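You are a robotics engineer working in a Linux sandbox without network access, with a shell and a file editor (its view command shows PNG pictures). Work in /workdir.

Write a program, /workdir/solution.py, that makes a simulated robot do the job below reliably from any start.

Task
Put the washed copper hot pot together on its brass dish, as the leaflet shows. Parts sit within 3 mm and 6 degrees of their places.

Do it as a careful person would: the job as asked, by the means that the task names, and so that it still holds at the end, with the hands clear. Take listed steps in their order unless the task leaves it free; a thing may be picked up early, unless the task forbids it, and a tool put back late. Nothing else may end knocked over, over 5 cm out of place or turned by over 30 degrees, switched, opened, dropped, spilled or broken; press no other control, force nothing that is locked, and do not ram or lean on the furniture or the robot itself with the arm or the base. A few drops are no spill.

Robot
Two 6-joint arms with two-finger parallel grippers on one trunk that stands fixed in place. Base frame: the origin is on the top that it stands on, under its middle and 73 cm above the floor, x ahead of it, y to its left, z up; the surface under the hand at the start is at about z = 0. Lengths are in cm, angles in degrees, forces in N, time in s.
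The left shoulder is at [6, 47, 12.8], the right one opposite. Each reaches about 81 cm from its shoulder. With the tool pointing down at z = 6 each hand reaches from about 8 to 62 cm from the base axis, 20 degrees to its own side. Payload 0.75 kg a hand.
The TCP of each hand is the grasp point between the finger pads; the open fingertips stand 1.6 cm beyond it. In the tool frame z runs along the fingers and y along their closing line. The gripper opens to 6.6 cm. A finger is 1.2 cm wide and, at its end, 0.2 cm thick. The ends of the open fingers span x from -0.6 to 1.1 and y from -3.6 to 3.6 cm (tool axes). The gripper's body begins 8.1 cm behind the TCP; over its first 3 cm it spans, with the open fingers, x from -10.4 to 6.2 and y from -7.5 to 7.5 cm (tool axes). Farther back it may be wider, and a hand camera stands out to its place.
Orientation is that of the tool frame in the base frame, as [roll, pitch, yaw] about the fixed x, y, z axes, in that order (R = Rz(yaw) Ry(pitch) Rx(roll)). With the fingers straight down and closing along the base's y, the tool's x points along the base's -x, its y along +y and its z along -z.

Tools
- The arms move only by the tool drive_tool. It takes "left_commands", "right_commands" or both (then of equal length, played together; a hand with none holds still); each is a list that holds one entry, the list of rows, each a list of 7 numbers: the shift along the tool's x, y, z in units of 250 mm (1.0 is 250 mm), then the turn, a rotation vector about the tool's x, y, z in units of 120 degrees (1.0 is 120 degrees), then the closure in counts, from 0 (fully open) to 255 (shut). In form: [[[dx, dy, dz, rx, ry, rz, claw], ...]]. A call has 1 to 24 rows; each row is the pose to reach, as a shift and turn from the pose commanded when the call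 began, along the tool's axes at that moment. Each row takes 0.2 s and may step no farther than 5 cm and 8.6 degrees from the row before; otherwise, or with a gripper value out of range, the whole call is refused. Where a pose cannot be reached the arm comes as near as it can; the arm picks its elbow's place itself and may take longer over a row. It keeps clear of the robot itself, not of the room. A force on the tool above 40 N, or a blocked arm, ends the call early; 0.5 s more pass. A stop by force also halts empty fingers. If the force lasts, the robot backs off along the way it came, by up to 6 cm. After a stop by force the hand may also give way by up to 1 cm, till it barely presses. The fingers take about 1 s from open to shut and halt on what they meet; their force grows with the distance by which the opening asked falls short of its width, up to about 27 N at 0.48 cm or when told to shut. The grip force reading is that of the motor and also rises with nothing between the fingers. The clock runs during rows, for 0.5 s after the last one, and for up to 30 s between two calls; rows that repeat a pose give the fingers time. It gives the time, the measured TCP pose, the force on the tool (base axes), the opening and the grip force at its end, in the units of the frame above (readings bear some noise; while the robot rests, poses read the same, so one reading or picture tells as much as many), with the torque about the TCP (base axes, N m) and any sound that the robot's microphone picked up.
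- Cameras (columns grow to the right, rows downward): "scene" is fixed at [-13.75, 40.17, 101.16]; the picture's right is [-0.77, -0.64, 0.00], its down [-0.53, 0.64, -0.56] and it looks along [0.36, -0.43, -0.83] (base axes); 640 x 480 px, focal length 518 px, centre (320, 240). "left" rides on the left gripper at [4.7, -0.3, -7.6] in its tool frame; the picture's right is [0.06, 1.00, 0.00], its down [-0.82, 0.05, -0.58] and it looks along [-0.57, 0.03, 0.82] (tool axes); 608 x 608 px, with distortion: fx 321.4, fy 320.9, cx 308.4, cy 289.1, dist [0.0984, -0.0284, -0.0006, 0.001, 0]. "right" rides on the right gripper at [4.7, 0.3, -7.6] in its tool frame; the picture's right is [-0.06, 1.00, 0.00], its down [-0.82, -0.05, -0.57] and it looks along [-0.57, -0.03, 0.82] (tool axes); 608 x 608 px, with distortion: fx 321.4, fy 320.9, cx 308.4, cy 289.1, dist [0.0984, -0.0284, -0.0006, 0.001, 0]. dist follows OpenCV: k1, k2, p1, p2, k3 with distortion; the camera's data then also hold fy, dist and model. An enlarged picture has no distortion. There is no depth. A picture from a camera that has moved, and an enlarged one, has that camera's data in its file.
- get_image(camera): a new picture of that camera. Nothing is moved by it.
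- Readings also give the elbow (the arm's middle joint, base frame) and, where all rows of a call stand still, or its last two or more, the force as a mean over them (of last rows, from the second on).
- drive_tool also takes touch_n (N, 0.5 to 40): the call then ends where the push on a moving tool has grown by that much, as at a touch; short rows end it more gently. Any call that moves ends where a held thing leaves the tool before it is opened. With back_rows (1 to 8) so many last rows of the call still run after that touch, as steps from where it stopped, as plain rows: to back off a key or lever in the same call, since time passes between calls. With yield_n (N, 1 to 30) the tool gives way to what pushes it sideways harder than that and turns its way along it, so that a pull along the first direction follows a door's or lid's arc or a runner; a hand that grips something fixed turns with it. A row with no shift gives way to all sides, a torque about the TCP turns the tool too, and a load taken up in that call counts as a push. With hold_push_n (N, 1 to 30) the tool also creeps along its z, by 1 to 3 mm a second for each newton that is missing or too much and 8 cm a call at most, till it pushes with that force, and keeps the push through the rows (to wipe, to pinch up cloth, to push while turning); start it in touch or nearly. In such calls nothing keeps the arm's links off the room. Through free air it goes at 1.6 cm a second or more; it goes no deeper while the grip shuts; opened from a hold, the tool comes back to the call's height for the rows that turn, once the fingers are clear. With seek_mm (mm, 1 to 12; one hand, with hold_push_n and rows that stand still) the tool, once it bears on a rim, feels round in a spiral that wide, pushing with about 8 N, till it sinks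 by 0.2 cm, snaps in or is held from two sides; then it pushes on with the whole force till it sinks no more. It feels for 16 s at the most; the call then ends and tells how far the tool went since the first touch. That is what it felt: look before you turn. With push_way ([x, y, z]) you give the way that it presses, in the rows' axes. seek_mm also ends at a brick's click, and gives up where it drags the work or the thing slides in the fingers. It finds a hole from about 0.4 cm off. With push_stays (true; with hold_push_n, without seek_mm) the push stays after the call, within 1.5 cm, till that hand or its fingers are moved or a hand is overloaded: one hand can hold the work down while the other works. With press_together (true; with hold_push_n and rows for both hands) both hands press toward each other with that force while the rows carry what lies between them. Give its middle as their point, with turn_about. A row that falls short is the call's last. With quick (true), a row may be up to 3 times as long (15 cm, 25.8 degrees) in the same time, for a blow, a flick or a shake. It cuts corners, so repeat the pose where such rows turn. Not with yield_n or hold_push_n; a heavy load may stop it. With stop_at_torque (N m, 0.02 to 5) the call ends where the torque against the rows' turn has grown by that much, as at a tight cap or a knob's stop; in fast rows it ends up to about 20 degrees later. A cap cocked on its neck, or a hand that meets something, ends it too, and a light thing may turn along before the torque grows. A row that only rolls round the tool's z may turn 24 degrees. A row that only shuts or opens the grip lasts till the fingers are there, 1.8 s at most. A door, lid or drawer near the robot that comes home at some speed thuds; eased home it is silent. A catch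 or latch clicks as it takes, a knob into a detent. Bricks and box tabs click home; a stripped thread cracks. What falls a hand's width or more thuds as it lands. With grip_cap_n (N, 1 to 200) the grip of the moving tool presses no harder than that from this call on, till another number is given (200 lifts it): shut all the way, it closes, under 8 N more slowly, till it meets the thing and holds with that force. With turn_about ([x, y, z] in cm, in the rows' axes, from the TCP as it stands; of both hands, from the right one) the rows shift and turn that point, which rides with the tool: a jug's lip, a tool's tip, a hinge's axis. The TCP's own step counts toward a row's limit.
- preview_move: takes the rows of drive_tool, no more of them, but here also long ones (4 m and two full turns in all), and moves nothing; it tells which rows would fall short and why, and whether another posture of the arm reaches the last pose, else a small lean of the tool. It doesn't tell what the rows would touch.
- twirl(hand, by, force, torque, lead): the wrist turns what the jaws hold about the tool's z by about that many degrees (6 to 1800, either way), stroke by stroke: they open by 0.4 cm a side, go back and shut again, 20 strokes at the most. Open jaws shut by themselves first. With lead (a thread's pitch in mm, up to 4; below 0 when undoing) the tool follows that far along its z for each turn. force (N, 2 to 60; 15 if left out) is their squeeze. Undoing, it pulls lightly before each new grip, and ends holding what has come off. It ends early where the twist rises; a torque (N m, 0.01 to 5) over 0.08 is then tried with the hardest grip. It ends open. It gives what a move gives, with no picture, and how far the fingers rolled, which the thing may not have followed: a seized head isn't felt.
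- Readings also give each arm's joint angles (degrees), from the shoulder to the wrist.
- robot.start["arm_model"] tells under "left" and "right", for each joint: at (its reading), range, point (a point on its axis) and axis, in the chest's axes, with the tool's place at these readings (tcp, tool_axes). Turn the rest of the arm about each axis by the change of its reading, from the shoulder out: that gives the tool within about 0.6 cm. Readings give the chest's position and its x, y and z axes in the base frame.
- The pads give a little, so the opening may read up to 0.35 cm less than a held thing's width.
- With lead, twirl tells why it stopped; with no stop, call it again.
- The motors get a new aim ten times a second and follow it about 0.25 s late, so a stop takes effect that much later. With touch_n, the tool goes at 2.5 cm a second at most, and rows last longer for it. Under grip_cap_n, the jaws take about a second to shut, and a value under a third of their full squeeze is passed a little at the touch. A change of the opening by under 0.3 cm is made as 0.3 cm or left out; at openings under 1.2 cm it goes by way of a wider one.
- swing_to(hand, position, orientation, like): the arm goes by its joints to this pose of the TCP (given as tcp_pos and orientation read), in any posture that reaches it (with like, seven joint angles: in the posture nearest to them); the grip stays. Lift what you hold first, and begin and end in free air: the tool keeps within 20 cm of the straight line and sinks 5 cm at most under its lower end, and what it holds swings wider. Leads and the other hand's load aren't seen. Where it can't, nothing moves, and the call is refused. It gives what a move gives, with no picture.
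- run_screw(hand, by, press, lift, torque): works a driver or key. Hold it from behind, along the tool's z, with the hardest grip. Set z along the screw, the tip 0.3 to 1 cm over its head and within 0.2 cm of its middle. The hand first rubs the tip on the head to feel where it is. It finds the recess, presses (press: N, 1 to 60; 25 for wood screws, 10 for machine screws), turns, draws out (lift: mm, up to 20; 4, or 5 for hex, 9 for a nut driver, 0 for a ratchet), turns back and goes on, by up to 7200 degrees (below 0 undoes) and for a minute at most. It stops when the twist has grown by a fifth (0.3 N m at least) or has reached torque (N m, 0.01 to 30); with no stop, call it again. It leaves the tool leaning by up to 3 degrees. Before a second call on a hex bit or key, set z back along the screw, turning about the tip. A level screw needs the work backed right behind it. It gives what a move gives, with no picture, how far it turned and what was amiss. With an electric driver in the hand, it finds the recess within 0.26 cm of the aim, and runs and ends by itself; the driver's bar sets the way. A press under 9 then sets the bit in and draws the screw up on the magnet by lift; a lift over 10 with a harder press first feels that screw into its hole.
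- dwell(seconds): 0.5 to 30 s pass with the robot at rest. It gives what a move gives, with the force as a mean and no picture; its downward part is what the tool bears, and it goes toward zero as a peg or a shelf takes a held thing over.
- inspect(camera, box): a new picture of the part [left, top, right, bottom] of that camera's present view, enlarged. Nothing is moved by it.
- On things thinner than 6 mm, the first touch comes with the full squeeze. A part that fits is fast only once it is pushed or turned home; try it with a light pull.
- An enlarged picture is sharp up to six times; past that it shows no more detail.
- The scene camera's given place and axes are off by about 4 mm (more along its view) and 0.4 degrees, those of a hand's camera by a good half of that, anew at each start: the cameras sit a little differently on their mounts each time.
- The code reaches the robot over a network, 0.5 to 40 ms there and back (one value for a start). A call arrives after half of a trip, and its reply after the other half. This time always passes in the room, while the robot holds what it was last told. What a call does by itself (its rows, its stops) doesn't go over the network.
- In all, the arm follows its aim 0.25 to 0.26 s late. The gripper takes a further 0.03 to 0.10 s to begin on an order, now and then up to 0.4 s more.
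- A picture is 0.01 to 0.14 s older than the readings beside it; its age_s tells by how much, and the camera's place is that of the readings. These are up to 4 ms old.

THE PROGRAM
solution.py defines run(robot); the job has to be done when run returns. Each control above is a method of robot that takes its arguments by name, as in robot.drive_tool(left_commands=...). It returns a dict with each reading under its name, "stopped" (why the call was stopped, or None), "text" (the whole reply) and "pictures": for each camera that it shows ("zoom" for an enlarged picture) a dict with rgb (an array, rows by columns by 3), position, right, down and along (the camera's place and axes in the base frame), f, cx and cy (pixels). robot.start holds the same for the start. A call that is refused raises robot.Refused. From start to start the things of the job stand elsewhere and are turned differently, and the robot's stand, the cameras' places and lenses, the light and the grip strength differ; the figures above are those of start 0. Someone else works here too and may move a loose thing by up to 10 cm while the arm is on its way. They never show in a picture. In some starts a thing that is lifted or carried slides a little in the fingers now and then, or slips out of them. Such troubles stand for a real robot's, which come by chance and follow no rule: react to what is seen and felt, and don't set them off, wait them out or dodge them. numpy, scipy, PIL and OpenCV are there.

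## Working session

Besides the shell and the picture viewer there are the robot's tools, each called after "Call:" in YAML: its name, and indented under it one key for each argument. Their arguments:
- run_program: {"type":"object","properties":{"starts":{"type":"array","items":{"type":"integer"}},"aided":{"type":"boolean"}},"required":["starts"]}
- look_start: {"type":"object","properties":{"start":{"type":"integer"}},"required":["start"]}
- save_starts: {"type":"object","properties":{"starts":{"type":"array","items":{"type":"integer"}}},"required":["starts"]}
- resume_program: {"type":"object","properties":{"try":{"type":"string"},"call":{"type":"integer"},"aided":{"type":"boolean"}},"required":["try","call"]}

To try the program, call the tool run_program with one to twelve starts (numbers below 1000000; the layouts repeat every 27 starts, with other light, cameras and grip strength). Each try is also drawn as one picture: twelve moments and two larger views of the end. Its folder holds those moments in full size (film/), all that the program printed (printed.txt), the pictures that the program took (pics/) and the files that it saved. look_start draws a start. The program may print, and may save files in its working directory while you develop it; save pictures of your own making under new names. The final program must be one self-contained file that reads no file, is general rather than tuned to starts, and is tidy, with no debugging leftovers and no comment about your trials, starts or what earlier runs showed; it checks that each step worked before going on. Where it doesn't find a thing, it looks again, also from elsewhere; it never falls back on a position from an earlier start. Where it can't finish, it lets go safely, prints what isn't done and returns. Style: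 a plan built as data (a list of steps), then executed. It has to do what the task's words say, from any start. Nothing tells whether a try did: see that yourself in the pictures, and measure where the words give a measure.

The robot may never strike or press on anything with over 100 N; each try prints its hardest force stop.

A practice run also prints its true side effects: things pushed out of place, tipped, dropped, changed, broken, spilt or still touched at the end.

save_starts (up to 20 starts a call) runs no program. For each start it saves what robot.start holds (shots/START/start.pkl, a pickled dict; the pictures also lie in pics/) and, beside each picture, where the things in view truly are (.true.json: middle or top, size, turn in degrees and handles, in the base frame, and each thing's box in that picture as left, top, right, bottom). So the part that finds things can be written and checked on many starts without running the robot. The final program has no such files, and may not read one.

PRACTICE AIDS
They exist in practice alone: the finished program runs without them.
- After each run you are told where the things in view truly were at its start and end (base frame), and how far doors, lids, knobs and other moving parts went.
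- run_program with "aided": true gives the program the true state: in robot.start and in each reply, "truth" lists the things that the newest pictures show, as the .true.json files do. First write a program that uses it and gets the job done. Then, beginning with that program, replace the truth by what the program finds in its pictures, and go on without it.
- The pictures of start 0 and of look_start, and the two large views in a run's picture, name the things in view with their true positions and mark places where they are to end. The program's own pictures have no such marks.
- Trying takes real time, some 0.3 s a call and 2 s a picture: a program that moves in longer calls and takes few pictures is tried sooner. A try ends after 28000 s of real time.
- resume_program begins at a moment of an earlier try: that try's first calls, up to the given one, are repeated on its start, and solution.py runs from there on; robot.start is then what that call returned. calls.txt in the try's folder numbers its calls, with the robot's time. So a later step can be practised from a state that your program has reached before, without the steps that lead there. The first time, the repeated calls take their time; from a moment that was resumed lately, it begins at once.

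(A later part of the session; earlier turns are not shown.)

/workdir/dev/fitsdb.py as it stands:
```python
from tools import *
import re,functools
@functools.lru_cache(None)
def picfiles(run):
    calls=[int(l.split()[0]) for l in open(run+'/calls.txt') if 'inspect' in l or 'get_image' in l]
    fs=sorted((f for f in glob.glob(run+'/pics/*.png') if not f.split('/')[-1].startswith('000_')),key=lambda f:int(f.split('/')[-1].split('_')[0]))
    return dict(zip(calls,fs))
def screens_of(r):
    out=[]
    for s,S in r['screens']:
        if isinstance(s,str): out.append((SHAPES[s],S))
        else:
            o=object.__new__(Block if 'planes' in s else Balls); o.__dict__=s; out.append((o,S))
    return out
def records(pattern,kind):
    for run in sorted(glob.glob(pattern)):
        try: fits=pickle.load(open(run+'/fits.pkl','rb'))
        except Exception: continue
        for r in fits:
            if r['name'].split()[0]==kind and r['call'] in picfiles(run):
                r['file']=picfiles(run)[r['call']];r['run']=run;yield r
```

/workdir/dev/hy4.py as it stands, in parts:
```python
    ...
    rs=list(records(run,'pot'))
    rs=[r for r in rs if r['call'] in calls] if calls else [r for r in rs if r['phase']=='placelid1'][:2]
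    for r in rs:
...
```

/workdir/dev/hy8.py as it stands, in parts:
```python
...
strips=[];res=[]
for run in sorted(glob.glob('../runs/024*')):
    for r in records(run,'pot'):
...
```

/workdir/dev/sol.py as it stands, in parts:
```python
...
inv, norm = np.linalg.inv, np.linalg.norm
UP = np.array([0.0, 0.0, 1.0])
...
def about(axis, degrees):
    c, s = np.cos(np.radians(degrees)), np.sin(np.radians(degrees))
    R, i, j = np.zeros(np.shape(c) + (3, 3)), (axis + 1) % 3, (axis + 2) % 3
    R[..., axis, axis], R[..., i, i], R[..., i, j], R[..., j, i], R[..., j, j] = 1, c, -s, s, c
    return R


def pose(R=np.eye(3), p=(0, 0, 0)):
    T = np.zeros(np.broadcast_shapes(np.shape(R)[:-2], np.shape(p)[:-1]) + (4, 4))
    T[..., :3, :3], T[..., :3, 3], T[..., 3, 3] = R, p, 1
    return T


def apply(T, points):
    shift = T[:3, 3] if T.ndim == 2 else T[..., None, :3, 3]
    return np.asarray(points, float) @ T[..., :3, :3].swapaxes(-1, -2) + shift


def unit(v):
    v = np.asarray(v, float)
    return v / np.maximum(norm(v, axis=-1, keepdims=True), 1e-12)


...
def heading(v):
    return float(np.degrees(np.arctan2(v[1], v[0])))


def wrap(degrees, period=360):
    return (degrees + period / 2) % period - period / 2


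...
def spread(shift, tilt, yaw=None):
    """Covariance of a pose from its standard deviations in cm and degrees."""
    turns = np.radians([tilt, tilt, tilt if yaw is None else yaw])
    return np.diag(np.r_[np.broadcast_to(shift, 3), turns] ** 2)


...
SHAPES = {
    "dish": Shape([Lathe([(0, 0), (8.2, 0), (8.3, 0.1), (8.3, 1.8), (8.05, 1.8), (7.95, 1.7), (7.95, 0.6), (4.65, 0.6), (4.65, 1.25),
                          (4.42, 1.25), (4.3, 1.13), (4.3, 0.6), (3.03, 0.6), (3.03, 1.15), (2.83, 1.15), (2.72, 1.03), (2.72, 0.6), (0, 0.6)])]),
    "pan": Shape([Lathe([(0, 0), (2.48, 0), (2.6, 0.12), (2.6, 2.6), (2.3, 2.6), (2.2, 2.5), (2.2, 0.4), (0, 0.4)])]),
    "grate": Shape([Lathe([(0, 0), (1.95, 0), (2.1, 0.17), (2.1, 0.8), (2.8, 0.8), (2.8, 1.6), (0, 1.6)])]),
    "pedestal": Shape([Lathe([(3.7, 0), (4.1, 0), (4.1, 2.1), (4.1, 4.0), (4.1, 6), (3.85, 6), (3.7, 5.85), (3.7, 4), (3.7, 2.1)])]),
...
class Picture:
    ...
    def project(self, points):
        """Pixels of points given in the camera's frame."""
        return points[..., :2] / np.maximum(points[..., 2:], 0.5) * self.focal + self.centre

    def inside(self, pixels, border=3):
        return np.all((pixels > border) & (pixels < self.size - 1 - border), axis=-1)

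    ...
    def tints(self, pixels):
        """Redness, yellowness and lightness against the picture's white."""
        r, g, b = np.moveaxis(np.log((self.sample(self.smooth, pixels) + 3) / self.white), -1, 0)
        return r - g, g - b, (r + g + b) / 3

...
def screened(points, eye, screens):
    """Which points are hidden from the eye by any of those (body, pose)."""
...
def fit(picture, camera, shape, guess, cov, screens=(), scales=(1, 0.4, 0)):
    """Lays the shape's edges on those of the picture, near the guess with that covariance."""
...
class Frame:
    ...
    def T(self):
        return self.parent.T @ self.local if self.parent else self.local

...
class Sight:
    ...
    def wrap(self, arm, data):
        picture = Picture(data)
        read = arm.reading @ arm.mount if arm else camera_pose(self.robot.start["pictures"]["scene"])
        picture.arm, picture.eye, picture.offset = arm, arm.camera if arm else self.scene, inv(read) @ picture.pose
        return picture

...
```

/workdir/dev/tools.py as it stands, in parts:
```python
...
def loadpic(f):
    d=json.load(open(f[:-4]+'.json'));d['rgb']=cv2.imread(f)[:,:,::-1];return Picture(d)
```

```bash
cd /workdir/dev; cat > hy9.py <<'E'
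from fitsdb import *
import copy
def est(picture, camera, bars, T, screens):
    shape=SHAPES['pot']
    yaws, eye, along = np.arange(-30, 31), camera[:3, 3], np.linspace(0.15, 1, 7)[:, None]
    turned = T @ pose(about(2, yaws))
    points = apply(turned, np.vstack([a + along * (b - a) for a, b in bars]))
    ends = apply(turned, np.repeat(bars[:, 0], len(along), axis=0))
    across = .65 * unit(np.cross(points - ends, eye - points))
    pixels = picture.project(apply(inv(camera), [points, points + across, points - across]))
    seen = picture.inside(pixels).all(axis=0)
    seen[seen] = ~screened(points[seen], eye, screens + [(shape, T)])
    red, yellow, _ = np.array([picture.tints(each) for each in pixels]).swapaxes(0, 1)
    brass = yellow - 1.5 * red
    ridge = ((brass[0] - brass[1:].max(axis=0)) / 0.25).clip(0, 1) * (yellow[0] > np.maximum(0.15, 1.4 * red[0]))
    s=gaussian_filter1d((seen*(ridge-.2)).sum(1),1.5,mode='nearest');b=s[1:-1].argmax()+1
    return yaws[b]+.5*(s[b+1]-s[b-1])/(2*s[b]-s[b+1]-s[b-1]+1e-9),s[b]-s[abs(yaws-yaws[b])>15].max(initial=0)
def bars(r=10.28,z=4.75,y=1.6,z0=4.4):
    b=[(8.3,-y-.17,z0),(r-.58,-y,z-.02),(r,-y+.6,z),(r,y-.6,z),(r-.58,y,z-.02),(8.3,y+.17,z0)]
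    return np.array([[(s*x,yy,zz) for x,yy,zz in b[i:i+2]] for s in(1,-1) for i in(0,2,4)])
data=[]
for run in sorted(glob.glob('../runs/024*')):
    pots=list(records(run,'pot'));lids={r['call']:r for r in records(run,'lid') if r['name']=='lid 1'}
    g=[r for r in pots if r['phase']=='gauge'][-1];pic=loadpic(g['file'])
    l=fit(pic,g['cam'],SHAPES['lid'],g['T']@pose(p=5.1*UP),spread(.15,.5,3),[(SHAPES['pot'],g['T'])])
    ref=wrap(heading(g['T'][:3,0])+est(pic,g['cam'],bars(),g['T'],screens_of(g))[0]-heading(l.T[:3,0]),180)
    print(run[8:],'handles - lid1 from above',round(ref,2),round(l.support,2))
    last=max(r['call'] for r in pots if r['phase']=='placelid1')
    for r in pots:
        if r['call'] in lids and (r['phase']=='placelid2' or r['phase']=='placelid1' and r['call']>=last-1) and r['share']>.25 and lids[r['call']]['count']>80:
            data.append((run[12:],r,loadpic(r['file']),heading(lids[r['call']]['T'][:3,0])+ref))
for kw in (dict(),dict(r=10.4),dict(z=4.9,z0=4.55),dict(z=4.6,z0=4.25),dict(r=10.4,y=1.7),dict(r=10.4,z=4.6,z0=4.25)):
    R=np.array([(wrap(heading(r['T'][:3,0])+e-want,180),m) for _,r,pic,want in data for e,m in [est(pic,r['cam'],bars(**kw),r['T'],screens_of(r))]])
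    print(kw,len(R),[(t,int((R[:,1]>t).sum()),np.sqrt((R[R[:,1]>t,0]**2).mean()).round(2),abs(R[R[:,1]>t,0]).max().round(1)) for t in(3,5,8)],'mean margin',R[:,1].mean().round(2))
    if not kw:
        for n in sorted({d[0] for d in data}): print('  ',n,[(round(e,1),round(m)) for d,(e,m) in zip(data,R) if d[0]==n])
E
export OMP_NUM_THREADS=1; timeout 500 python3 hy9.py | sed 's/np.float64//g'
```

```text
024_start208 handles - lid1 from above 0.21 0.65
024_start214 handles - lid1 from above -0.21 0.67
024_start215 handles - lid1 from above -0.63 0.54
024_start217 handles - lid1 from above -0.89 0.59
024_start218 handles - lid1 from above -0.53 0.6
024_start219 handles - lid1 from above -0.36 0.64
024_start220 handles - lid1 from above 0.06 0.65
024_start221 handles - lid1 from above 0.4 0.66
{} 47 [(3, 34, (0.99), (2.6)), (5, 28, (1.02), (2.6)), (8, 24, (1.08), (2.6))] mean margin 7.47
   start208 [((-0.8), 11), ((-1.5), 4), ((1.2), 3), ((24.3), 0), ((-0.4), 0), ((24.2), 1), ((24.3), 1), ((23.9), 0)]
   start214 [((1.1), 0), ((1.2), 14), ((0.9), 11)]
   start215 [((0.9), 17), ((-1.0), 1), ((-1.1), 2), ((-0.2), 2)]
   start217 [((0.2), 8), ((-0.8), 6), ((1.0), 3), ((0.8), 3)]
   start218 [((-0.8), 8), ((-0.6), 11), ((-0.8), 9), ((-1.0), 11), ((-1.2), 11), ((-0.6), 11), ((-0.7), 12), ((-0.8), 12), ((-0.6), 12), ((-0.6), 11), ((-0.7), 11), ((-0.7), 11)]
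   start219 [((-0.5), 8), ((11.6), 1), ((-0.2), 9), ((-0.7), 6)]
   start220 [((-0.8), 16), ((-0.1), 7), ((1.4), 17), ((2.6), 16), ((2.6), 16)]
   start221 [((-1.1), 14), ((-1.3), 0), ((0.0), 5), ((0.1), 4), ((-0.0), 4), ((-0.1), 4), ((-0.2), 4)]
{'r': 10.4} 47 [(3, 35, (0.99), (2.8)), (5, 28, (1.03), (2.8)), (8, 23, (1.1), (2.8))] mean margin 7.52
{'z': 4.9, 'z0': 4.55} 47 [(3, 36, (1.59), (5.1)), (5, 32, (1.63), (5.1)), (8, 24, (1.85), (5.1))] mean margin 8.12
{'z': 4.6, 'z0': 4.25} 47 [(3, 32, (2.14), (8.4)), (5, 27, (1.66), (2.9)), (8, 22, (1.74), (2.9))] mean margin 6.65
{'r': 10.4, 'y': 1.7} 47 [(3, 31, (0.99), (2.5)), (5, 28, (1.01), (2.5)), (8, 24, (1.07), (2.5))] mean margin 7.2
{'r': 10.4, 'z': 4.6, 'z0': 4.25} 47 [(3, 30, (2.16), (8.5)), (5, 27, (1.56), (2.1)), (8, 22, (1.67), (2.1))] mean margin 6.69
```

```bash
cd /workdir; ls; wc -l src/*.py; cat src/70_sight.py
```

```text
__pycache__
dev
pics
runs
shots
solution.py
src
start0
   91 src/10_geometry.py
  141 src/20_shapes.py
  100 src/25_parts.py
  155 src/30_vision.py
  111 src/35_search.py
   76 src/40_belief.py
  196 src/50_arm.py
  276 src/60_world.py
  136 src/70_sight.py
  388 src/80_job.py
 1670 total


# ---------------------------------------------------------------- looking

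def rests(kind, fallen):
    """The turns in which a part may rest: standing, leaning on the board's edge, or after a fall."""
    if not SHAPES[kind].round:
        return about(2, np.arange(0, 360, 20))
    if fallen:
        return np.vstack([about(2, np.arange(0, 360, 20)) @ about(1, 90), about(2, YAWS[::3]) @ about(1, 24)])
    return about(1, np.array(LOOKS[kind].tilts))


def on_table(point, margin):
    return -margin - 5 < point[0] < 56 + margin and abs(point[1]) < 78 + margin


class Sight:
    """Takes pictures and brings what they show into the belief. A camera is named by its arm, or None."""

    def __init__(self, robot, belief, planner):
        self.robot, self.belief, self.planner = robot, belief, planner
        self.scene = Frame(belief, camera_pose(robot.start["pictures"]["scene"]), spread(0.55, 0.4))
        for arm in planner.arms:
            if arm.opening > OPEN - 0.1:
                picture = self.wrap(arm, robot.start["pictures"][arm.side])
                self.measure(picture, arm.tool, FINGER_EDGES, spread(0.02, 0.1), [], need=0.5)

    def wrap(self, arm, data):
        picture = Picture(data)
        read = arm.reading @ arm.mount if arm else camera_pose(self.robot.start["pictures"]["scene"])
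        picture.arm, picture.eye, picture.offset = arm, arm.camera if arm else self.scene, inv(read) @ picture.pose
        return picture

    def snap(self, arm, centre=None, radius=0):
        """A picture, enlarged round a sphere if one is given."""
        name = arm.side if arm else "scene"
        lens, box = self.robot.start["pictures"][name], None
        size = np.array(lens["rgb"].shape[1::-1])
        if centre is not None:
            local = apply(inv((arm.camera if arm else self.scene).T), centre)
            ray = local[:2] / max(local[2], 1)
            k1, k2 = lens.get("dist", (0, 0))[:2]
            middle = ray * (1 + k1 * (ray @ ray) + k2 * (ray @ ray) ** 2) * lens["f"] + [lens["cx"], lens["cy"]]
            half = max(radius / max(local[2], 1) * lens["f"] * np.sqrt(1 + ray @ ray), size.min() / 12)
            if half < 0.36 * size.min() or not arm:
                half = min(half, 0.3 * size.max()) * size / size.max() if not arm else half
                middle = middle.clip(half, size - half)
                box = [float(v) for v in (*(middle - half), *(middle + half))]
        reply = self.robot.inspect(camera=name, box=box) if box else self.robot.get_image(camera=name)
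        return self.wrap(arm, reply["pictures"]["zoom" if box else name])

    def screens(self, viewer, *skip):
        """Whatever may stand between that camera and a thing."""
        screens = self.planner.obstacles(*skip)
        for arm in self.planner.arms:
            screens += arm.fingers() + ([] if arm is viewer else [(arm.body(2 * len(FINGER_BALLS)), np.eye(4))])
        return screens

    def measure(self, picture, frame, shape, blur, screens, need=0.3, scales=(1, 0.4, 0), learn=True):
        prior = self.belief.doubt(frame, picture.eye) + blur
        found = fit(picture, picture.eye.T @ picture.offset, shape, frame.T, prior, screens, scales)
        if learn and found.good(need):
            self.belief.learn(frame, picture.eye, prior, step_between(frame.T, found.T), found.info)
        return found

    def track(self, picture, thing, jump=None, **options):
        """Fits a thing near where it is believed to be, or a jump away if it clearly fits better there."""
        ray = thing.middle - picture.eye.T[:3, 3]
        blur = spread(0.012 + 0.3 * norm(ray) / picture.focal[0], 0.35)
        blur[:3, :3] += np.outer(ray, ray) * (0.02 / thing.shape.radius) ** 2
        screens = self.screens(picture.arm, thing)
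        if jump is not None:
            near, far = (self.measure(picture, thing, thing.shape, blur + k * jump, screens, learn=False) for k in (0, 1))
            if far.good(0.36) and far.share > 0.25 and near.support < 0.8 * far.support:
                thing.loosen(jump)
        found = self.measure(picture, thing, thing.shape, blur, screens, **options)
        if thing.kind == "pot" and found.good() and not thing.parent:
            self.gauge(picture, thing, found, least=5)
        return found

    def gauge(self, picture, pot, found, least):
        """Turns the pot as its handles show, if they are off by at least so much. Returns whether they were seen."""
        yaw = handle_yaw(picture, picture.eye.T @ picture.offset, pot.shape, found.T, self.screens(picture.arm, pot))
        if yaw is not None and abs(yaw) >= least:
            pot.local = pot.local @ pose(about(2, heading((inv(pot.T) @ found.T)[:3, 0]) + yaw))
            self.belief.impose(pot, np.zeros(6), spread(100, 1000, 0.7))
        return yaw is not None

    def review(self, picture, *skip, **options):
        """Tracks the known things in a picture, those that look largest first. Returns their fits."""
        view = inv(picture.eye.T @ picture.offset)
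        places = {thing: apply(view, thing.middle) for thing in self.planner.known(*skip)}
        things = [thing for thing, p in places.items() if 4 < p[2] and picture.inside(picture.project(p), 0)]
        things.sort(key=lambda thing: norm(places[thing]) / thing.shape.radius)
        return {thing: self.track(picture, thing, **options) for thing in things}

    def matches(self, picture, kind, floor, fallen, allowed):
        """(likeness, pose from the camera) of the places where the picture may show a part of that kind."""
        camera, shape, screens = picture.eye.T @ picture.offset, SHAPES[kind], self.screens(picture.arm)
        tried, rated = [], []
        for _, T in scan(picture, camera, shape, rests(kind, fallen), floor, allowed):
            middle = apply(T, shape.middle)
            if len(tried) < 8 and sum(norm(middle - other) < 1.5 for other in tried) < 1 + fallen \
                    and not screened(middle[None] + UP, camera[:3, 3], screens)[0]:
                tried.append(middle)
                found = fit(picture, camera, shape, T, spread((0.4, 0.4, 0.35), 7 if shape.radius < 5 else 2, 12), screens)
                rated.append((likeness(picture, camera, kind, found, screens), inv(picture.eye.T) @ found.T))
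        return rated

    def discover(self, pictures, floor=0.6, fallen=False, allowed=on_table):
        """Takes up the lost things that the pictures surely show, the large ones first."""
        for large in True, False:
            kinds = sorted({thing.kind for thing in self.planner.lost() if (thing.shape.radius > 5) == large})
            rated = [(*match, kind, picture) for kind in kinds for picture in pictures
                     for match in self.matches(picture, kind, floor, fallen, allowed)]
            for score, view, kind, picture in sorted(rated, key=lambda item: -item[0]):
                T = picture.eye.T @ view
                thing = next((each for each in self.planner.lost() if each.kind == kind), None)
                if not thing or score < LOOKS[kind].sure:
                    continue
                rivals = [each for each in self.planner.known() if not each.parent and not thing.dropped
                          and norm((each.middle - apply(T, thing.shape.middle))[:2]) < max(each.core, thing.core)]
                if all(large and each.shape.radius < 5 for each in rivals):
                    for each in rivals:
                        each.known = False
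                    self.adopt(picture, thing, T)

    def adopt(self, picture, thing, T):
        cov = spread((8, 8, 0.45), 6 if thing.shape.radius < 5 else 2, 10)
        thing.reset(T, cov)
        thing.known, thing.dropped, thing.in_scene = True, False, picture.arm is None
        self.track(picture, thing, scales=(0, 0))
        if thing.kind == "dish":
            tilt = turn_of(swing(thing.T[:3, 2], UP))
            self.belief.impose(thing, np.r_[0, 0, BOARD - thing.T[2, 3], tilt], spread((100, 100, 0.04), 0.15, 1000))
```

```bash
cd /workdir; cat src/80_job.py
```

```text
# ---------------------------------------------------------------- the job

TILES = [np.array([29.0, y, 0]) for y in (-52, -20, 12, 44)]
SPOTS = [np.array([x, y, 0.0]) for x, y in ((30, 38), (30, -38), (22, 10), (22, -10), (42, 18), (42, -18), (14, 28), (14, -28),
                                            (42, 52), (42, -52), (18, -62), (18, 62))]
SLIDE = spread(0.5, 7)
NUDGE = spread((0.9, 0.9, 0.15), 3, 6)
PATIENCE = 7


class Job:
    def __init__(self, robot):
        belief = Belief()
        self.arms = [Arm(robot, belief, side) for side in ("left", "right")]
        self.things = {name: Thing(belief, name) for name in ["dish"] + [step.part for step in PLAN]}
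        self.planner = Planner(self.arms, self.things)
        self.sight = Sight(robot, belief, self.planner)
        self.built, self.uncalibrated = [], list(self.arms)

    # moving about

    def travel(self, arm, goal):
        arm.follow(self.planner.route(arm, goal))

    def park(self, arm):
        home = pose(DOWN, arm.shoulder[:3, 3] + [21, 0, 13])
        if norm(arm.tool.T[:3, 3] - home[:3, 3]) > 3:
            self.travel(arm, home)

    def rise(self, arm, height):
        """Lifts the hand straight up, as far as it reaches."""
        poses = arm.line(shifted(arm.tool.T, height * UP), 0.2)
        strain = arm.strain(arm.solve(poses))
        beyond = np.flatnonzero(np.isinf(strain) & np.maximum.accumulate(np.isfinite(strain)))
        arm.follow(poses[:beyond[0]] if len(beyond) else poses)

    def face(self, arm, target, distance, elevation, screens, baseline=None):
        """Brings an empty hand's camera to look at the target. Returns whether there was a way."""
        for tool in self.planner.vantages(arm, target, distance, elevation, screens, baseline)[:4]:
            try:
                route = self.planner.route(arm, tool)
            except Trouble:
                continue
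            arm.follow(route)
            arm.grip(OPEN)
            return True
        return False

    # finding things

    def overlook(self, arm, spot, elevation=55):
        """A picture of a spot from well above it, taken into the belief; none if the arm finds no way."""
        self.park(self.planner.other(arm))
        if not self.face(arm, spot, 40, elevation, []):
            return []
        picture = self.sight.snap(arm)
        self.sight.review(picture)
        return [picture]

    def survey(self):
        """Checks that the loose things lie where they did, and searches for those that do not."""
        for arm in self.arms:
            self.park(arm)
        pictures = [self.sight.snap(None, tile, 32) for tile in TILES]
        fits = [self.sight.review(picture, *self.stack()[1:], learn=False) for picture in pictures]
        for thing in self.planner.known():
            own = [each[thing] for each in fits if thing in each]
            if any(found.good() for found in own):
                thing.in_scene = thing.in_scene or any(found.good(0.45) and found.share > 0.8 for found in own)
            elif thing.in_scene and any(found.share > 0.8 for found in own):
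                thing.known = False
        self.sight.discover(pictures)
        while self.uncalibrated and self.things["dish"].known:
            self.sight.discover(self.overlook(self.uncalibrated[0], self.things["dish"].T[:3, 3]))
            self.uncalibrated.pop(0)
        for thing in self.planner.lost():
            if thing.last is not None:
                self.search_near(thing)
        for spot, far in [(spot, far) for far in (False, True) for spot in SPOTS]:
            if self.planner.lost():
                pictures = self.overlook(self.arms[int(spot[1] < 0) ^ far], spot)
                for fallen in (False, True)[:1 + any(thing.last is not None for thing in self.planner.lost())]:
                    self.sight.discover(pictures, fallen=fallen)
        missing = self.planner.lost()
        if missing:
            for thing in self.planner.known(*self.stack()):
                self.lose(thing)
            raise Trouble("not found: " + ", ".join(thing.name for thing in missing))

    def search_near(self, thing):
        """Looks round the place where a thing was last, from both sides; a dropped one may lie on the stack."""
        place = thing.last * [1, 1, 0]
        floors = [0.6] + thing.dropped * [self.top(each) for each in self.stack() if each.kind in ("dish", "grate", "lid")]
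        for arm in sorted(self.arms, key=lambda arm: norm(arm.shoulder[:3, 3] - place)):
            pictures = [] if thing.known else self.overlook(arm, place)
            for fallen, floor in product((False, True)[:1 + thing.dropped], floors):
                centre, radius = (place, 30) if floor < BOARD else (self.things["dish"].middle, 8)
                self.sight.discover(pictures, floor, fallen, lambda p, margin: norm((p - centre)[:2]) < radius + margin)

    def lose(self, thing, dropped=False):
        thing.known, thing.dropped = False, dropped
        thing.reset(thing.T, spread(1, 1))

    # checking the stack

    def stack(self):
        return [self.things["dish"]] + [self.things[step.part] for step in self.built]

    @staticmethod
    def top(thing):
        return thing.T[2, 3] + thing.shape.lathes[0].profile[:, 1].max()

    def seat(self, step):
        return self.things[step.on].T @ pose(about(2, step.yaw or 0), step.rise * UP)

    def misfit(self, step):
        """How far the part is from its seat: sideways, and in height or tilt at its rim."""
        thing = self.things[step.part]
        miss = inv(self.seat(step)) @ thing.T
        aside = norm(miss[:2, 3]) + (0 if step.yaw is None else 0.3 * thing.shape.radius * abs(miss[1, 0]))
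        return aside, abs(miss[2, 3]) + thing.shape.radius * np.radians(angle(miss[:3, 2], UP))

    def sits(self, step):
        aside, height = self.misfit(step)
        return aside < 0.3 and height < 0.3 + 0.01 * self.things[step.part].shape.radius

    def watch(self, arms, step):
        """Measures a part against the stack with those arms' cameras. Returns the stack's parts that should show and do not."""
        thing, base, dish = self.things[step.part], self.things[step.on], self.things["dish"]
        centre = (thing.middle + base.middle) / 2
        radius = max(each.shape.span + norm(each.middle - centre) for each in (thing, base))
        thing.loosen(spread(0.1, 1.2))
        dish.loosen(spread((0.05, 0.05, 0), 0, 0.3))
        marks = sorted((each for each in self.stack() if each is not thing), key=lambda each: (each is not base, -each.core))
        fits, part_seen = {each: [] for each in marks}, False
        for arm in arms:
            picture = self.sight.snap(arm, centre, radius)
            for each in marks:
                fits[each].append(self.sight.track(picture, each))
            part_seen |= self.sight.track(picture, thing, None if part_seen else SLIDE).good()
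        if not any(found.good() for own in fits.values() for found in own):
            self.lose(dish)
            raise Trouble(f"the {base.name} is not where it was")
        if not part_seen:
            if not any(arm.held is thing for arm in self.arms):
                self.lose(thing, dropped=True)
            raise Trouble(f"the {thing.name} was not seen over its seat")
        return [each for each, own in fits.items()
                if any(found.share > 0.45 for found in own) and not any(found.good(0.2) for found in own)]

    def strike_off(self, gone):
        """Takes parts that have left their seats off the list of those done."""
        for step in list(self.built):
            thing = self.things[step.part]
            if thing in gone and not any(other.on == step.part for other in self.built):
                print(f"Setback: the {thing.name} has left its seat.")
                self.built.remove(step)
                self.lose(thing, dropped=True)

    def gauge_pot(self):
        """Finds from above how the seated pot is turned, since the lids meet along its handles."""
        pot = self.things["pot"]
        lidded = any(thing.parent is pot for thing in self.things.values())
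        arms = sorted(self.arms, key=lambda arm: norm(arm.shoulder[:3, 3] - pot.middle))
        for elevation, arm in product((60, 80, 45), arms):
            self.park(self.planner.other(arm))
            if self.face(arm, pot.middle, 32, elevation, [], pot.T[:3, 0]):
                picture = self.sight.snap(arm, pot.middle, pot.shape.span + 2)
                found = self.sight.track(picture, pot, NUDGE)
                if found.good() and self.sight.gauge(picture, pot, found, least=5 * lidded) or lidded:
                    return
        raise Trouble("the pot's handles were not seen")

    # handling parts

    def spot(self, arm, thing):
        picture, before = self.sight.snap(arm), thing.T
        thing.loosen(spread(0.15, 1.5))
        if not self.sight.track(picture, thing, NUDGE).good():
            self.lose(thing)
            raise Trouble(f"the {thing.name} is not where it was")
        self.sight.review(picture, thing)
        if angle(before[:3, 0], thing.T[:3, 0]) > 20:
            raise Trouble(f"the {thing.name} is turned otherwise than it seemed")

    def pick(self, arm, thing, grasp):
        grip, tool = thing.grip, thing.T @ grasp
        clear = (thing.shape.skin[:, 2].max() - grip.low + 1.3) * UP
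        self.planner.tried.append((arm, tool))
        self.park(self.planner.other(arm))
        self.travel(arm, self.planner.hover(arm, thing, tool, clear[2]))
        arm.grip(OPEN)
        self.spot(arm, thing)
        for _ in range(3):
            above = shifted(thing.T @ grasp, clear)
            arm.settle(above, within=0.2)
            self.spot(arm, thing)
            if norm(shifted(thing.T @ grasp, clear)[:3, 3] - above[:3, 3]) < 0.5:
                break
        arm.grip(grip.room)
        tool = thing.T @ grasp
        arm.settle(shifted(tool, clear), within=0.2)
        arm.glide(tool, 0.12)
        if arm.height_over(tool) < 0.7:
            arm.settle(tool, within=0.13, tries=2)
        if arm.height_over(tool) < 0.5:
            arm.grip(0)
        if not arm.holds(thing):
            arm.grip(grip.room)
            self.lose(thing)
            raise Trouble(f"the fingers did not close on the {thing.name}")
        thing.reset(inv(grasp), spread(0.2, 3), arm.tool)
        arm.held, thing.in_scene = thing, False
        self.rise(arm, 3)
        arm.settle(shifted(tool, 3 * UP), within=0.4)

    def place(self, arm, step, goal):
        thing, base, helper = self.things[step.part], self.things[step.on], self.planner.other(arm)
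        seat = inv(base.T) @ goal
        wide, high, low = step.aside, step.high, step.low

        def tool(aside, up):
            T = base.T @ seat @ pose(p=(0, aside, up)) @ inv(thing.local)
            if np.isinf(arm.strain(arm.solve(T))):
                raise Trouble(f"the {thing.name} cannot be brought to its seat in this grip")
            return T

        def align():
            for _ in range(4):
                arm.settle(tool(0, low), thing.local[:3, 3])
                self.watch(eyes, step)
                miss = apply(tool(0, low) @ thing.local, thing.shape.skin) - apply(thing.T, thing.shape.skin)
                if norm(miss[:, :2], axis=1).max() < 0.2 and abs(miss[:, 2]).max() < 0.45:
                    return

        self.travel(arm, tool(wide, high))
        target = goal[:3, 3] + UP
        screens = [screen for screen in self.sight.screens(helper, thing, *self.stack()) if not isinstance(screen[0], Block)]
        eyes = [helper] * self.face(helper, target, 24, 28, screens, unit(arm.camera.T[:3, 3] - target)) + [arm]
        self.watch(eyes, step)
        arm.settle(tool(wide, high), thing.local[:3, 3], within=0.2)
        arm.glide(tool(wide / 3, low + 1), 0.25)
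        for _ in range(5):
            align()
            heights = [np.inf]
            for push in 0.25, 0.7, 1.2:
                arm.glide(shifted(tool(0, 0), -push * UP), 0.06)
                heights.append(arm.height_over(tool(0, 0)))
                if not 0.15 < heights[-1] < heights[-2] - 0.04:
                    break
            self.watch(eyes, step)
            if self.misfit(step)[1] < 0.3 + 0.02 * thing.shape.radius:
                break
            seat[:2, 3] -= 0.11 * unit((inv(base.T) @ thing.T)[:2, 3])
            arm.glide(tool(0, low), 0.15)
        else:
            raise Trouble(f"the {thing.name} did not go down into its seat")
        self.centre(arm, step, eyes, shifted(tool(0, 0), -0.1 * UP))
        self.release(arm, base)
        for _ in range(2):
            gone = self.watch(eyes, step)
            if self.sits(step):
                local = pose(about(2, heading(thing.local[:3, 0])), (*thing.local[:2, 3], step.rise))
                thing.reset(local, spread((0.04, 0.04, 0.04), 0.25, 0.5), base)
                self.built.append(step)
                return self.strike_off(gone)
        raise Trouble(f"the {thing.name} does not sit right")

    def centre(self, arm, step, eyes, tool):
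        """Eases a part that is down in its seat toward the dish's axis, so that the seats' play does not add up."""
        for _ in range(2):
            seat, axis, at = (T[:3, 3] * [1, 1, 0] for T in (self.seat(step), self.things["dish"].T, arm.held.T))
            miss = seat + unit(axis - seat) * min(norm(axis - seat), 0.12) - at
            if norm(miss) < 0.12:
                return
            tool = shifted(tool, 0.8 * miss)
            arm.glide(tool, 0.06)
            self.watch(eyes, step)

    def set_down(self, arm, goal):
        thing = arm.held
        self.travel(arm, shifted(goal, 3 * UP) @ inv(thing.local))
        picture = self.sight.snap(arm)
        self.sight.track(picture, thing, SLIDE)
        self.sight.review(picture, thing)
        arm.settle(shifted(goal, 1.5 * UP) @ inv(thing.local), thing.local[:3, 3], within=0.3)
        arm.glide(shifted(goal, -0.8 * UP) @ inv(thing.local), 0.1)
        self.release(arm, None)

    def release(self, arm, base):
        thing, arm.held = arm.held, None
        thing.reset(inv(base.T) @ thing.T if base else thing.T, spread(0.15, 2) if base else spread(0.5, 3), base)
        arm.grip(thing.grip.room)
        self.rise(arm, thing.shape.skin[:, 2].max() - thing.grip.low + 2)
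        arm.grip(OPEN)

    def let_go(self, arm):
        """Lowers what is held onto whatever lies beneath it."""
        drops = np.outer(np.arange(0, 40, 0.2), UP)
        skins = apply(arm.held.T, arm.held.shape.skin) - drops[:, None]
        touching = clearance(skins, self.planner.obstacles(arm.held)).min(axis=1) < 0.3
        try:
            arm.glide(shifted(arm.tool.T, -drops[touching.argmax()]), 0.1)
        finally:
            self.release(arm, None)

    def match_lids(self, step):
        """Gives each lid the side of the pot that is easier for it."""
        first, second = self.things["lid 1"], self.things["lid 2"]
        sources = [self.planner.source_costs(lid) for lid in (first, second)]
        seats = [self.planner.seat_costs(first, step, self.seat(step) @ pose(about(2, yaw))) for yaw in (0, 180)]
        costs = np.minimum([[self.planner.transfer_cost(source, seat) for seat in seats] for source in sources], 200)
        if np.trace(costs[::-1]) < np.trace(costs):
            first.name, second.name = second.name, first.name
            self.things.update({lid.name: lid for lid in (first, second)})

    def assemble(self, step):
        if step.yaw is not None:
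            self.gauge_pot()
            if not any(self.things[name].parent for name in ("lid 1", "lid 2")):
                self.match_lids(step)
        thing = self.things[step.part]
        for _ in range(3):
            arm, grasp, goal, final = self.planner.leg(thing, step, self.seat(step))
            self.pick(arm, thing, grasp)
            if final:
                return self.place(arm, step, goal)
            self.set_down(arm, goal)
        raise Trouble(f"found no grip to bring the {thing.name} to its seat")

    def recover(self):
        """Frees both hands: what is still held is set down on the board."""
        for arm in self.arms:
            if arm.held and not arm.holds(arm.held):
                self.lose(arm.held, dropped=True)
                arm.held = None
            if arm.held:
                self.rise(arm, 3.5)
                self.set_down(arm, self.planner.resting_place(arm))
            else:
                arm.grip(max(arm.opening, 2))
                if self.planner.hemmed_in(arm):
                    self.rise(arm, 6)
                arm.grip(OPEN)

    def execute(self, plan):
        """Works through the steps, and after a setback frees the hands, looks again and tries anew."""
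        self.planner.setbacks = 0
        while self.planner.setbacks < PATIENCE and len(self.built) < len(plan):
            try:
                if self.planner.setbacks:
                    self.recover()
                self.survey()
                self.assemble(next(step for step in plan if step not in self.built))
                self.planner.setbacks, self.planner.tried = 0, []
            except Trouble as trouble:
                print(f"Setback: {trouble}.")
                self.planner.setbacks += 1
        return [step for step in plan if step not in self.built]

    def leave(self):
        """Frees the hands and takes them away from the work."""
        for attempt in range(6):
            try:
                for arm in self.arms:
                    if arm.held and attempt > 2:
                        self.let_go(arm)
                if self.planner.setbacks:
                    self.recover()
                for arm in self.arms:
                    self.park(arm)
                return
            except Trouble as trouble:
                print(f"Setback: {trouble}.")
                self.planner.setbacks += 1
        print("Not done: the hands are not back at rest.")


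def run(robot):
    job = Job(robot)
    undone = job.execute(PLAN)
    job.leave()
    for step in undone:
        print(f"Not done: the {step.part} is not on the {step.on}.")
    if not undone:
        print("The hot pot stands assembled on its dish.")
```

```bash
cd /workdir; cat src/10_geometry.py src/20_shapes.py src/25_parts.py
```

```text
from itertools import product
from typing import NamedTuple

import cv2
import numpy as np
from scipy.ndimage import gaussian_filter1d
from scipy.spatial import ConvexHull
from scipy.spatial.transform import Rotation

inv, norm = np.linalg.inv, np.linalg.norm
UP = np.array([0.0, 0.0, 1.0])


class Trouble(Exception):
    """A move or a check did not go as planned."""


# ---------------------------------------------------------------- geometry

def turn(vectors):
    return Rotation.from_rotvec(vectors).as_matrix()


def turn_of(R):
    return Rotation.from_matrix(R).as_rotvec()


def about(axis, degrees):
    c, s = np.cos(np.radians(degrees)), np.sin(np.radians(degrees))
    R, i, j = np.zeros(np.shape(c) + (3, 3)), (axis + 1) % 3, (axis + 2) % 3
    R[..., axis, axis], R[..., i, i], R[..., i, j], R[..., j, i], R[..., j, j] = 1, c, -s, s, c
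    return R


def pose(R=np.eye(3), p=(0, 0, 0)):
    T = np.zeros(np.broadcast_shapes(np.shape(R)[:-2], np.shape(p)[:-1]) + (4, 4))
    T[..., :3, :3], T[..., :3, 3], T[..., 3, 3] = R, p, 1
    return T


def apply(T, points):
    shift = T[:3, 3] if T.ndim == 2 else T[..., None, :3, 3]
    return np.asarray(points, float) @ T[..., :3, :3].swapaxes(-1, -2) + shift


def unit(v):
    v = np.asarray(v, float)
    return v / np.maximum(norm(v, axis=-1, keepdims=True), 1e-12)


def shifted(T, shift):
    return pose(T[..., :3, :3], T[..., :3, 3] + shift)


def nudged(T, step):
    """T after a shift and a turn about its own origin, both in the outer axes."""
    return pose(turn(step[..., 3:]) @ T[:3, :3], T[:3, 3] + step[..., :3])


def step_between(A, B):
    return np.concatenate([B[..., :3, 3] - A[..., :3, 3], turn_of(B[..., :3, :3] @ A[..., :3, :3].swapaxes(-1, -2))], -1)


def angle(a, b):
    return float(np.degrees(np.arccos(np.clip(unit(a) @ unit(b), -1, 1))))


def heading(v):
    return float(np.degrees(np.arctan2(v[1], v[0])))


def wrap(degrees, period=360):
    return (degrees + period / 2) % period - period / 2


def swing(a, b):
    """The shortest turn from direction a to direction b."""
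    return turn(unit(np.cross(a, b)) * np.radians(angle(a, b)))


def spread(shift, tilt, yaw=None):
    """Covariance of a pose from its standard deviations in cm and degrees."""
    turns = np.radians([tilt, tilt, tilt if yaw is None else yaw])
    return np.diag(np.r_[np.broadcast_to(shift, 3), turns] ** 2)


def lever(arm):
    """Maps a step of a frame to the step of a frame that rides on it at that offset."""
    M = np.eye(6)
    M[:3, 3:] = np.cross(arm, np.eye(3))
    return M


# ---------------------------------------------------------------- shapes

class Lathe:
    """A turned body: a closed profile of (radius, height), optionally cut off below y = cut."""
    CELL, RIM = 0.05, 10.0

    def __init__(self, profile, at=(0, 0), cut=-np.inf, soft=()):
        self.profile, self.cut = np.array(profile, float), cut
        self.at = np.array([*at, 0.0])
        self.creases = [i for i, (r, _) in enumerate(profile) if r > 0 and i not in soft]
        cells = np.rint((self.profile + [0, self.RIM]) / self.CELL).astype(np.int32)
        outside = np.ones(cells.max(axis=0)[::-1] + int(self.RIM / self.CELL), np.uint8)
        self.field = cv2.distanceTransform(cv2.fillPoly(outside, [cells], 0), cv2.DIST_L2, 5) * self.CELL

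    def distance(self, points):
        x, y, z = np.moveaxis(points - self.at, -1, 0)
        rows, columns = self.field.shape
        row = ((z + self.RIM) / self.CELL + 0.5).clip(0, rows - 1).astype(int)
        column = (np.hypot(x, y) / self.CELL + 0.5).clip(0, columns - 1).astype(int)
        return np.hypot(self.field[row, column], np.maximum(self.cut - y, 0))

    def faces(self):
        return self.profile, np.roll(self.profile, -1, axis=0)

    def hit(self, points, eye):
        """Distance from each point to the last surface on its way to the eye, or 0."""
        a, b = self.faces()
        rise = np.where(abs(b[:, 1] - a[:, 1]) < 1e-3, 1e-3, b[:, 1] - a[:, 1])
        slope = (b[:, 0] - a[:, 0]) / rise
        p, d = (points - self.at).T[:, :, None], unit(eye - points).T[:, :, None]
        rho = a[:, 0] + slope * (p[2] - a[:, 1])
        qa = d[0] ** 2 + d[1] ** 2 - (slope * d[2]) ** 2 + 1e-12
        qb = p[0] * d[0] + p[1] * d[1] - rho * slope * d[2]
        disc = qb ** 2 - qa * (p[0] ** 2 + p[1] ** 2 - rho ** 2)
        t = (-qb + np.sqrt(abs(disc)) * np.array([1, -1])[:, None, None]) / qa
        along = (p[2] + t * d[2] - a[:, 1]) / rise
        real = (disc > 0) & (along >= 0) & (along <= 1) & (p[1] + t * d[1] > self.cut)
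        return np.where(real, t, 0).max(axis=(0, 2)).clip(0)

    @staticmethod
    def rings(corners, gap):
        """Points and tangents on the circles through those corners of the profile."""
        points, tangents = [], []
        for r, z in corners:
            phi = np.linspace(0, 2 * np.pi, int(2 * np.pi * r / gap) + 6, endpoint=False)
            points.append(np.c_[r * np.cos(phi), r * np.sin(phi), np.full(len(phi), z)])
            tangents.append(np.c_[-np.sin(phi), np.cos(phi), 0 * phi])
        return points, tangents

    def edges(self, eye, gap):
        """Points and tangents on the creases and on the outline as seen from the eye."""
        points, tangents = self.rings(self.profile[self.creases], gap)
        e = eye - self.at
        for a, b in zip(*self.faces()):
            count = int(norm(b - a) / gap + 0.5)
            if b[1] - a[1] < 0.3 or a[0] == 0 or not count:
                continue
            cosine = (a[0] + (b[0] - a[0]) / (b[1] - a[1]) * (e[2] - a[1])) / (norm(e[:2]) + 1e-9)
            for side in (-1, 1) if abs(cosine) < 0.98 else ():
                phi = np.arctan2(e[1], e[0]) + side * np.arccos(cosine)
                A, B = (np.array([r * np.cos(phi), r * np.sin(phi), z]) for r, z in (a, b))
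                points.append(A + np.outer((np.arange(count) + 0.5) / count, B - A))
                tangents.append(np.tile(unit(B - A), (count, 1)))
        points, tangents = np.vstack(points), np.vstack(tangents)
        keep = points[:, 1] > self.cut
        return points[keep] + self.at, tangents[keep]

    def skin(self):
        """A sparse cloud of points on the body's outside."""
        hull = self.profile[ConvexHull(self.profile).vertices]
        corners = [c for i, c in enumerate(hull) if not i or norm(hull[:i] - c, axis=1).min() > 0.8]
        points = np.vstack(self.rings(corners, 3.0)[0])
        return points[points[:, 1] > self.cut - 0.5] + self.at


class Shape:
    """Turned bodies, with straight edges and round bars, each given by its two ends."""
    BAR = 0.37

    def __init__(self, lathes, lines=(), bars=()):
        self.lathes = lathes
        self.lines, self.bars = (np.reshape(ends, (-1, 2, 3)) for ends in (lines, bars))
        self.round = not len(lines)
        self.skin = np.vstack([body.skin() for body in lathes] + [*self.lines, *self.bars])
        self.radius = np.hypot(*self.skin[:, :2].T).max()
        self.middle = (self.skin.min(axis=0) + self.skin.max(axis=0)) / 2
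        if self.round:
            self.middle[:2] = 0
        self.span = norm(self.skin - self.middle, axis=1).max()

    def distance(self, points):
        bars = [norm(points - (a + b) / 2, axis=-1) - norm(b - a) / 2 - self.BAR for a, b in self.bars]
        return np.min([body.distance(points) for body in self.lathes] + bars, axis=0)

    def hides(self, points, eye):
        way = unit(eye - points)
        ahead = ((self.middle - points) * way).sum(axis=1).clip(0)
        hidden = norm(points + ahead[:, None] * way - self.middle, axis=1) < self.span + 0.5
        if hidden.any():
            hidden[hidden] = sum(body.hit(points[hidden], eye) > 0.07 for body in self.lathes) > 0
        return hidden

    def edges(self, eye, gap):
        found = [body.edges(eye, gap) for body in self.lathes]
        for a, b in self.lines:
            count = int(norm(b - a) / gap * 1.5) + 1
            found.append((a + np.outer((np.arange(count) + 0.5) / count, b - a), np.tile(unit(b - a), (count, 1))))
        points, tangents = (np.vstack(column) for column in zip(*found))
        seen = ~self.hides(points, eye)
        return points[seen], tangents[seen]


class Block:
    """The convex hull of some corners."""

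    def __init__(self, corners):
        self.planes = ConvexHull(np.array(corners, float)).equations

    def hides(self, points, eye):
        start = points @ self.planes[:, :3].T + self.planes[:, 3] - 0.1
        rate = (eye - points) @ self.planes[:, :3].T + 1e-12
        t = -start / rate
        enter = np.where(rate < 0, t, 0).max(axis=1).clip(0)
        return enter < np.where(rate > 0, t, 1).min(axis=1).clip(None, 1)


class Balls:
    """Spheres, as rows of centre and radius."""

    def __init__(self, rows):
        self.centres, self.radii = rows[:, :3], rows[:, 3]

    def distance(self, points):
        return (norm(points[..., None, :] - self.centres, axis=-1) - self.radii).min(axis=-1)

    def hides(self, points, eye):
        way, to = unit(eye - points)[:, None], self.centres - points[:, None]
        ahead = (to * way).sum(axis=2).clip(0, norm(eye - points, axis=1)[:, None])
        return (norm(to - ahead[..., None] * way, axis=2) < self.radii).any(axis=1)


def knob(at, top):
    return Lathe([(0, top - 1.5), (0.65, top - 1.5), (0.87, top - 1.25), (0.87, top - 0.25), (0.65, top), (0, top)],
                 at, soft=(1, 3))


def handle(side):
    bends = [(8.3, -1.77, 4.4), (9.7, -1.6, 4.73), (10.28, -1.0, 4.75), (10.28, 1.0, 4.75), (9.7, 1.6, 4.73), (8.3, 1.77, 4.4)]
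    bends = [(side * x, y, z) for x, y, z in bends]
    return [bends[i:i + 2] for i in (0, 2, 4)]


SHAPES = {
    "dish": Shape([Lathe([(0, 0), (8.2, 0), (8.3, 0.1), (8.3, 1.8), (8.05, 1.8), (7.95, 1.7), (7.95, 0.6), (4.65, 0.6), (4.65, 1.25),
                          (4.42, 1.25), (4.3, 1.13), (4.3, 0.6), (3.03, 0.6), (3.03, 1.15), (2.83, 1.15), (2.72, 1.03), (2.72, 0.6), (0, 0.6)])]),
    "pan": Shape([Lathe([(0, 0), (2.48, 0), (2.6, 0.12), (2.6, 2.6), (2.3, 2.6), (2.2, 2.5), (2.2, 0.4), (0, 0.4)])]),
    "grate": Shape([Lathe([(0, 0), (1.95, 0), (2.1, 0.17), (2.1, 0.8), (2.8, 0.8), (2.8, 1.6), (0, 1.6)])]),
    "pedestal": Shape([Lathe([(3.7, 0), (4.1, 0), (4.1, 2.1), (4.1, 4.0), (4.1, 6), (3.85, 6), (3.7, 5.85), (3.7, 4), (3.7, 2.1)])]),
    "pot": Shape([Lathe([(3.15, 0), (3.62, 0), (3.62, 0.78), (4.4, 0.8), (6.49, 1.25), (7.75, 2.7), (8.17, 5.4), (8.36, 5.47),
                         (8.36, 5.75), (7.77, 5.75), (7.34, 2.98), (6.29, 1.68), (2.71, 1.23), (2.5, 5.35), (2.95, 5.35),
                         (2.95, 5.75), (2.3, 5.75), (2.21, 9.95), (1.91, 9.95), (2.41, 0.79), (3.15, 0.79)],
                        soft=(3, 5, 6))],
                 bars=handle(1) + handle(-1)),
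    "lid": Shape([Lathe([(2.57, 0.65), (3.3, 0.65), (3.3, 0), (3.6, 0), (3.6, 0.65), (7.2, 0.65), (7.2, 0), (7.55, 0),
                         (7.55, 0.65), (8.5, 0.65), (8.5, 1.0), (2.57, 1.0)], cut=0.3), knob((0, 5.0), 3.0)],
                 lines=[((s * 2.57, 0.3, z), (s * 8.5, 0.3, z)) for s in (-1, 1) for z in (0.65, 1.0)]),
    "pipe": Shape([Lathe([(2.4, 0), (2.65, 0), (2.65, 2.25), (2.65, 2.65), (2.2, 2.65), (2.2, 6.6), (1.95, 6.6), (1.88, 6.5),
                          (1.88, 2.3), (2.4, 2.3)])]),
    "damper": Shape([Lathe([(0, 0), (1.65, 0), (1.8, 0.17), (1.8, 0.8), (2.5, 0.8), (2.5, 1.2), (0, 1.2)]),
                     knob((0, 0), 3.2)]),
}
FINGER_EDGES = Shape([], [np.multiply(ends, (1, side, 1)) for side in (1, -1) for ends in (
    ((0.78, 3.3, 1.6), (-0.2, 3.32, 1.6)), ((0.8, 3.45, 1.6), (1.43, 4.7, -1.4)), ((-0.19, 3.3, 1.6), (-1.12, 3.3, -4.0)))])


class Look(NamedTuple):
    """How a part is told from other things."""
    colour: str
    share: float            # the share of its outline that has that colour
    sure: float             # the likeness from which a match counts
    tilts: tuple = (0,)     # how it may lean on the board's edge
    plain: tuple = None     # radius and height of a face that is evenly lit


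LOOKS = {
    "dish": Look("brass", 0.6, 0.5),
    "pan": Look("black", 0.6, 0.56, (0, -14)),
    "grate": Look("black", 0.6, 0.6, (0, -14), (2.3, 1.6)),
    "pedestal": Look("copper", 0.45, 0.51),
    "pot": Look("copper", 0.12, 0.45),
    "lid": Look("copper", 0.55, 0.54),
    "pipe": Look("copper", 0.6, 0.57, (0, -14)),
    "damper": Look("brass", 0.3, 0.5, (0, -14, -28)),
}


class Grip(NamedTuple):
    """How a part is pinched, in its own frame."""
    low: float      # height of the fingertips over the part's foot
    deep: float     # how far the fingertips go past the pinch
    width: float    # the opening on the part
    room: float     # the opening before and after
    at: tuple = (0, 0)
    wall: float = 0.0   # the radius of a wall that is pinched
    bend: float = 48.0  # a straighter elbow feels its own friction as a large force


GRIPS = {
    "pan": Grip(1.1, 0.8, 5.0, 6.6),
    "grate": Grip(0.45, 0.8, 5.49, 6.6),
    "pedestal": Grip(3.9, 1.1, 0.4, 2.0, wall=3.9),
    "pot": Grip(7.4, 1.4, 4.55, 6.6, bend=66),
    "lid": Grip(1.4, 0.8, 1.7, 3.4, at=(0, 5.0)),
    "pipe": Grip(4.0, 1.4, 4.4, 6.6),
    "damper": Grip(1.6, 0.8, 1.68, 3.4),
}


class Step(NamedTuple):
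    """A part goes on another."""
    part: str
    on: str
    rise: float         # how high it sits there
    high: float         # how far over that it arrives
    low: float          # and is lined up
    aside: float = 0.0  # how far from the middle it arrives
    yaw: float = None   # its turn, where that matters


PLAN = [
    Step("pan", "dish", 0.6, 3.2, 1.0),
    Step("grate", "pan", 1.8, 3.2, 1.25),
    Step("pedestal", "dish", 0.6, 5.6, 1.1),
    Step("pot", "pedestal", 5.21, 3.2, 1.25),
    Step("lid 1", "pot", 5.1, 6.4, 1.3, aside=1.5, yaw=0),
    Step("lid 2", "pot", 5.1, 6.4, 1.3, aside=1.5, yaw=180),
    Step("pipe", "pot", 7.75, 4.5, 2.7),
    Step("damper", "pipe", 5.8, 3.0, 1.25),
]
```

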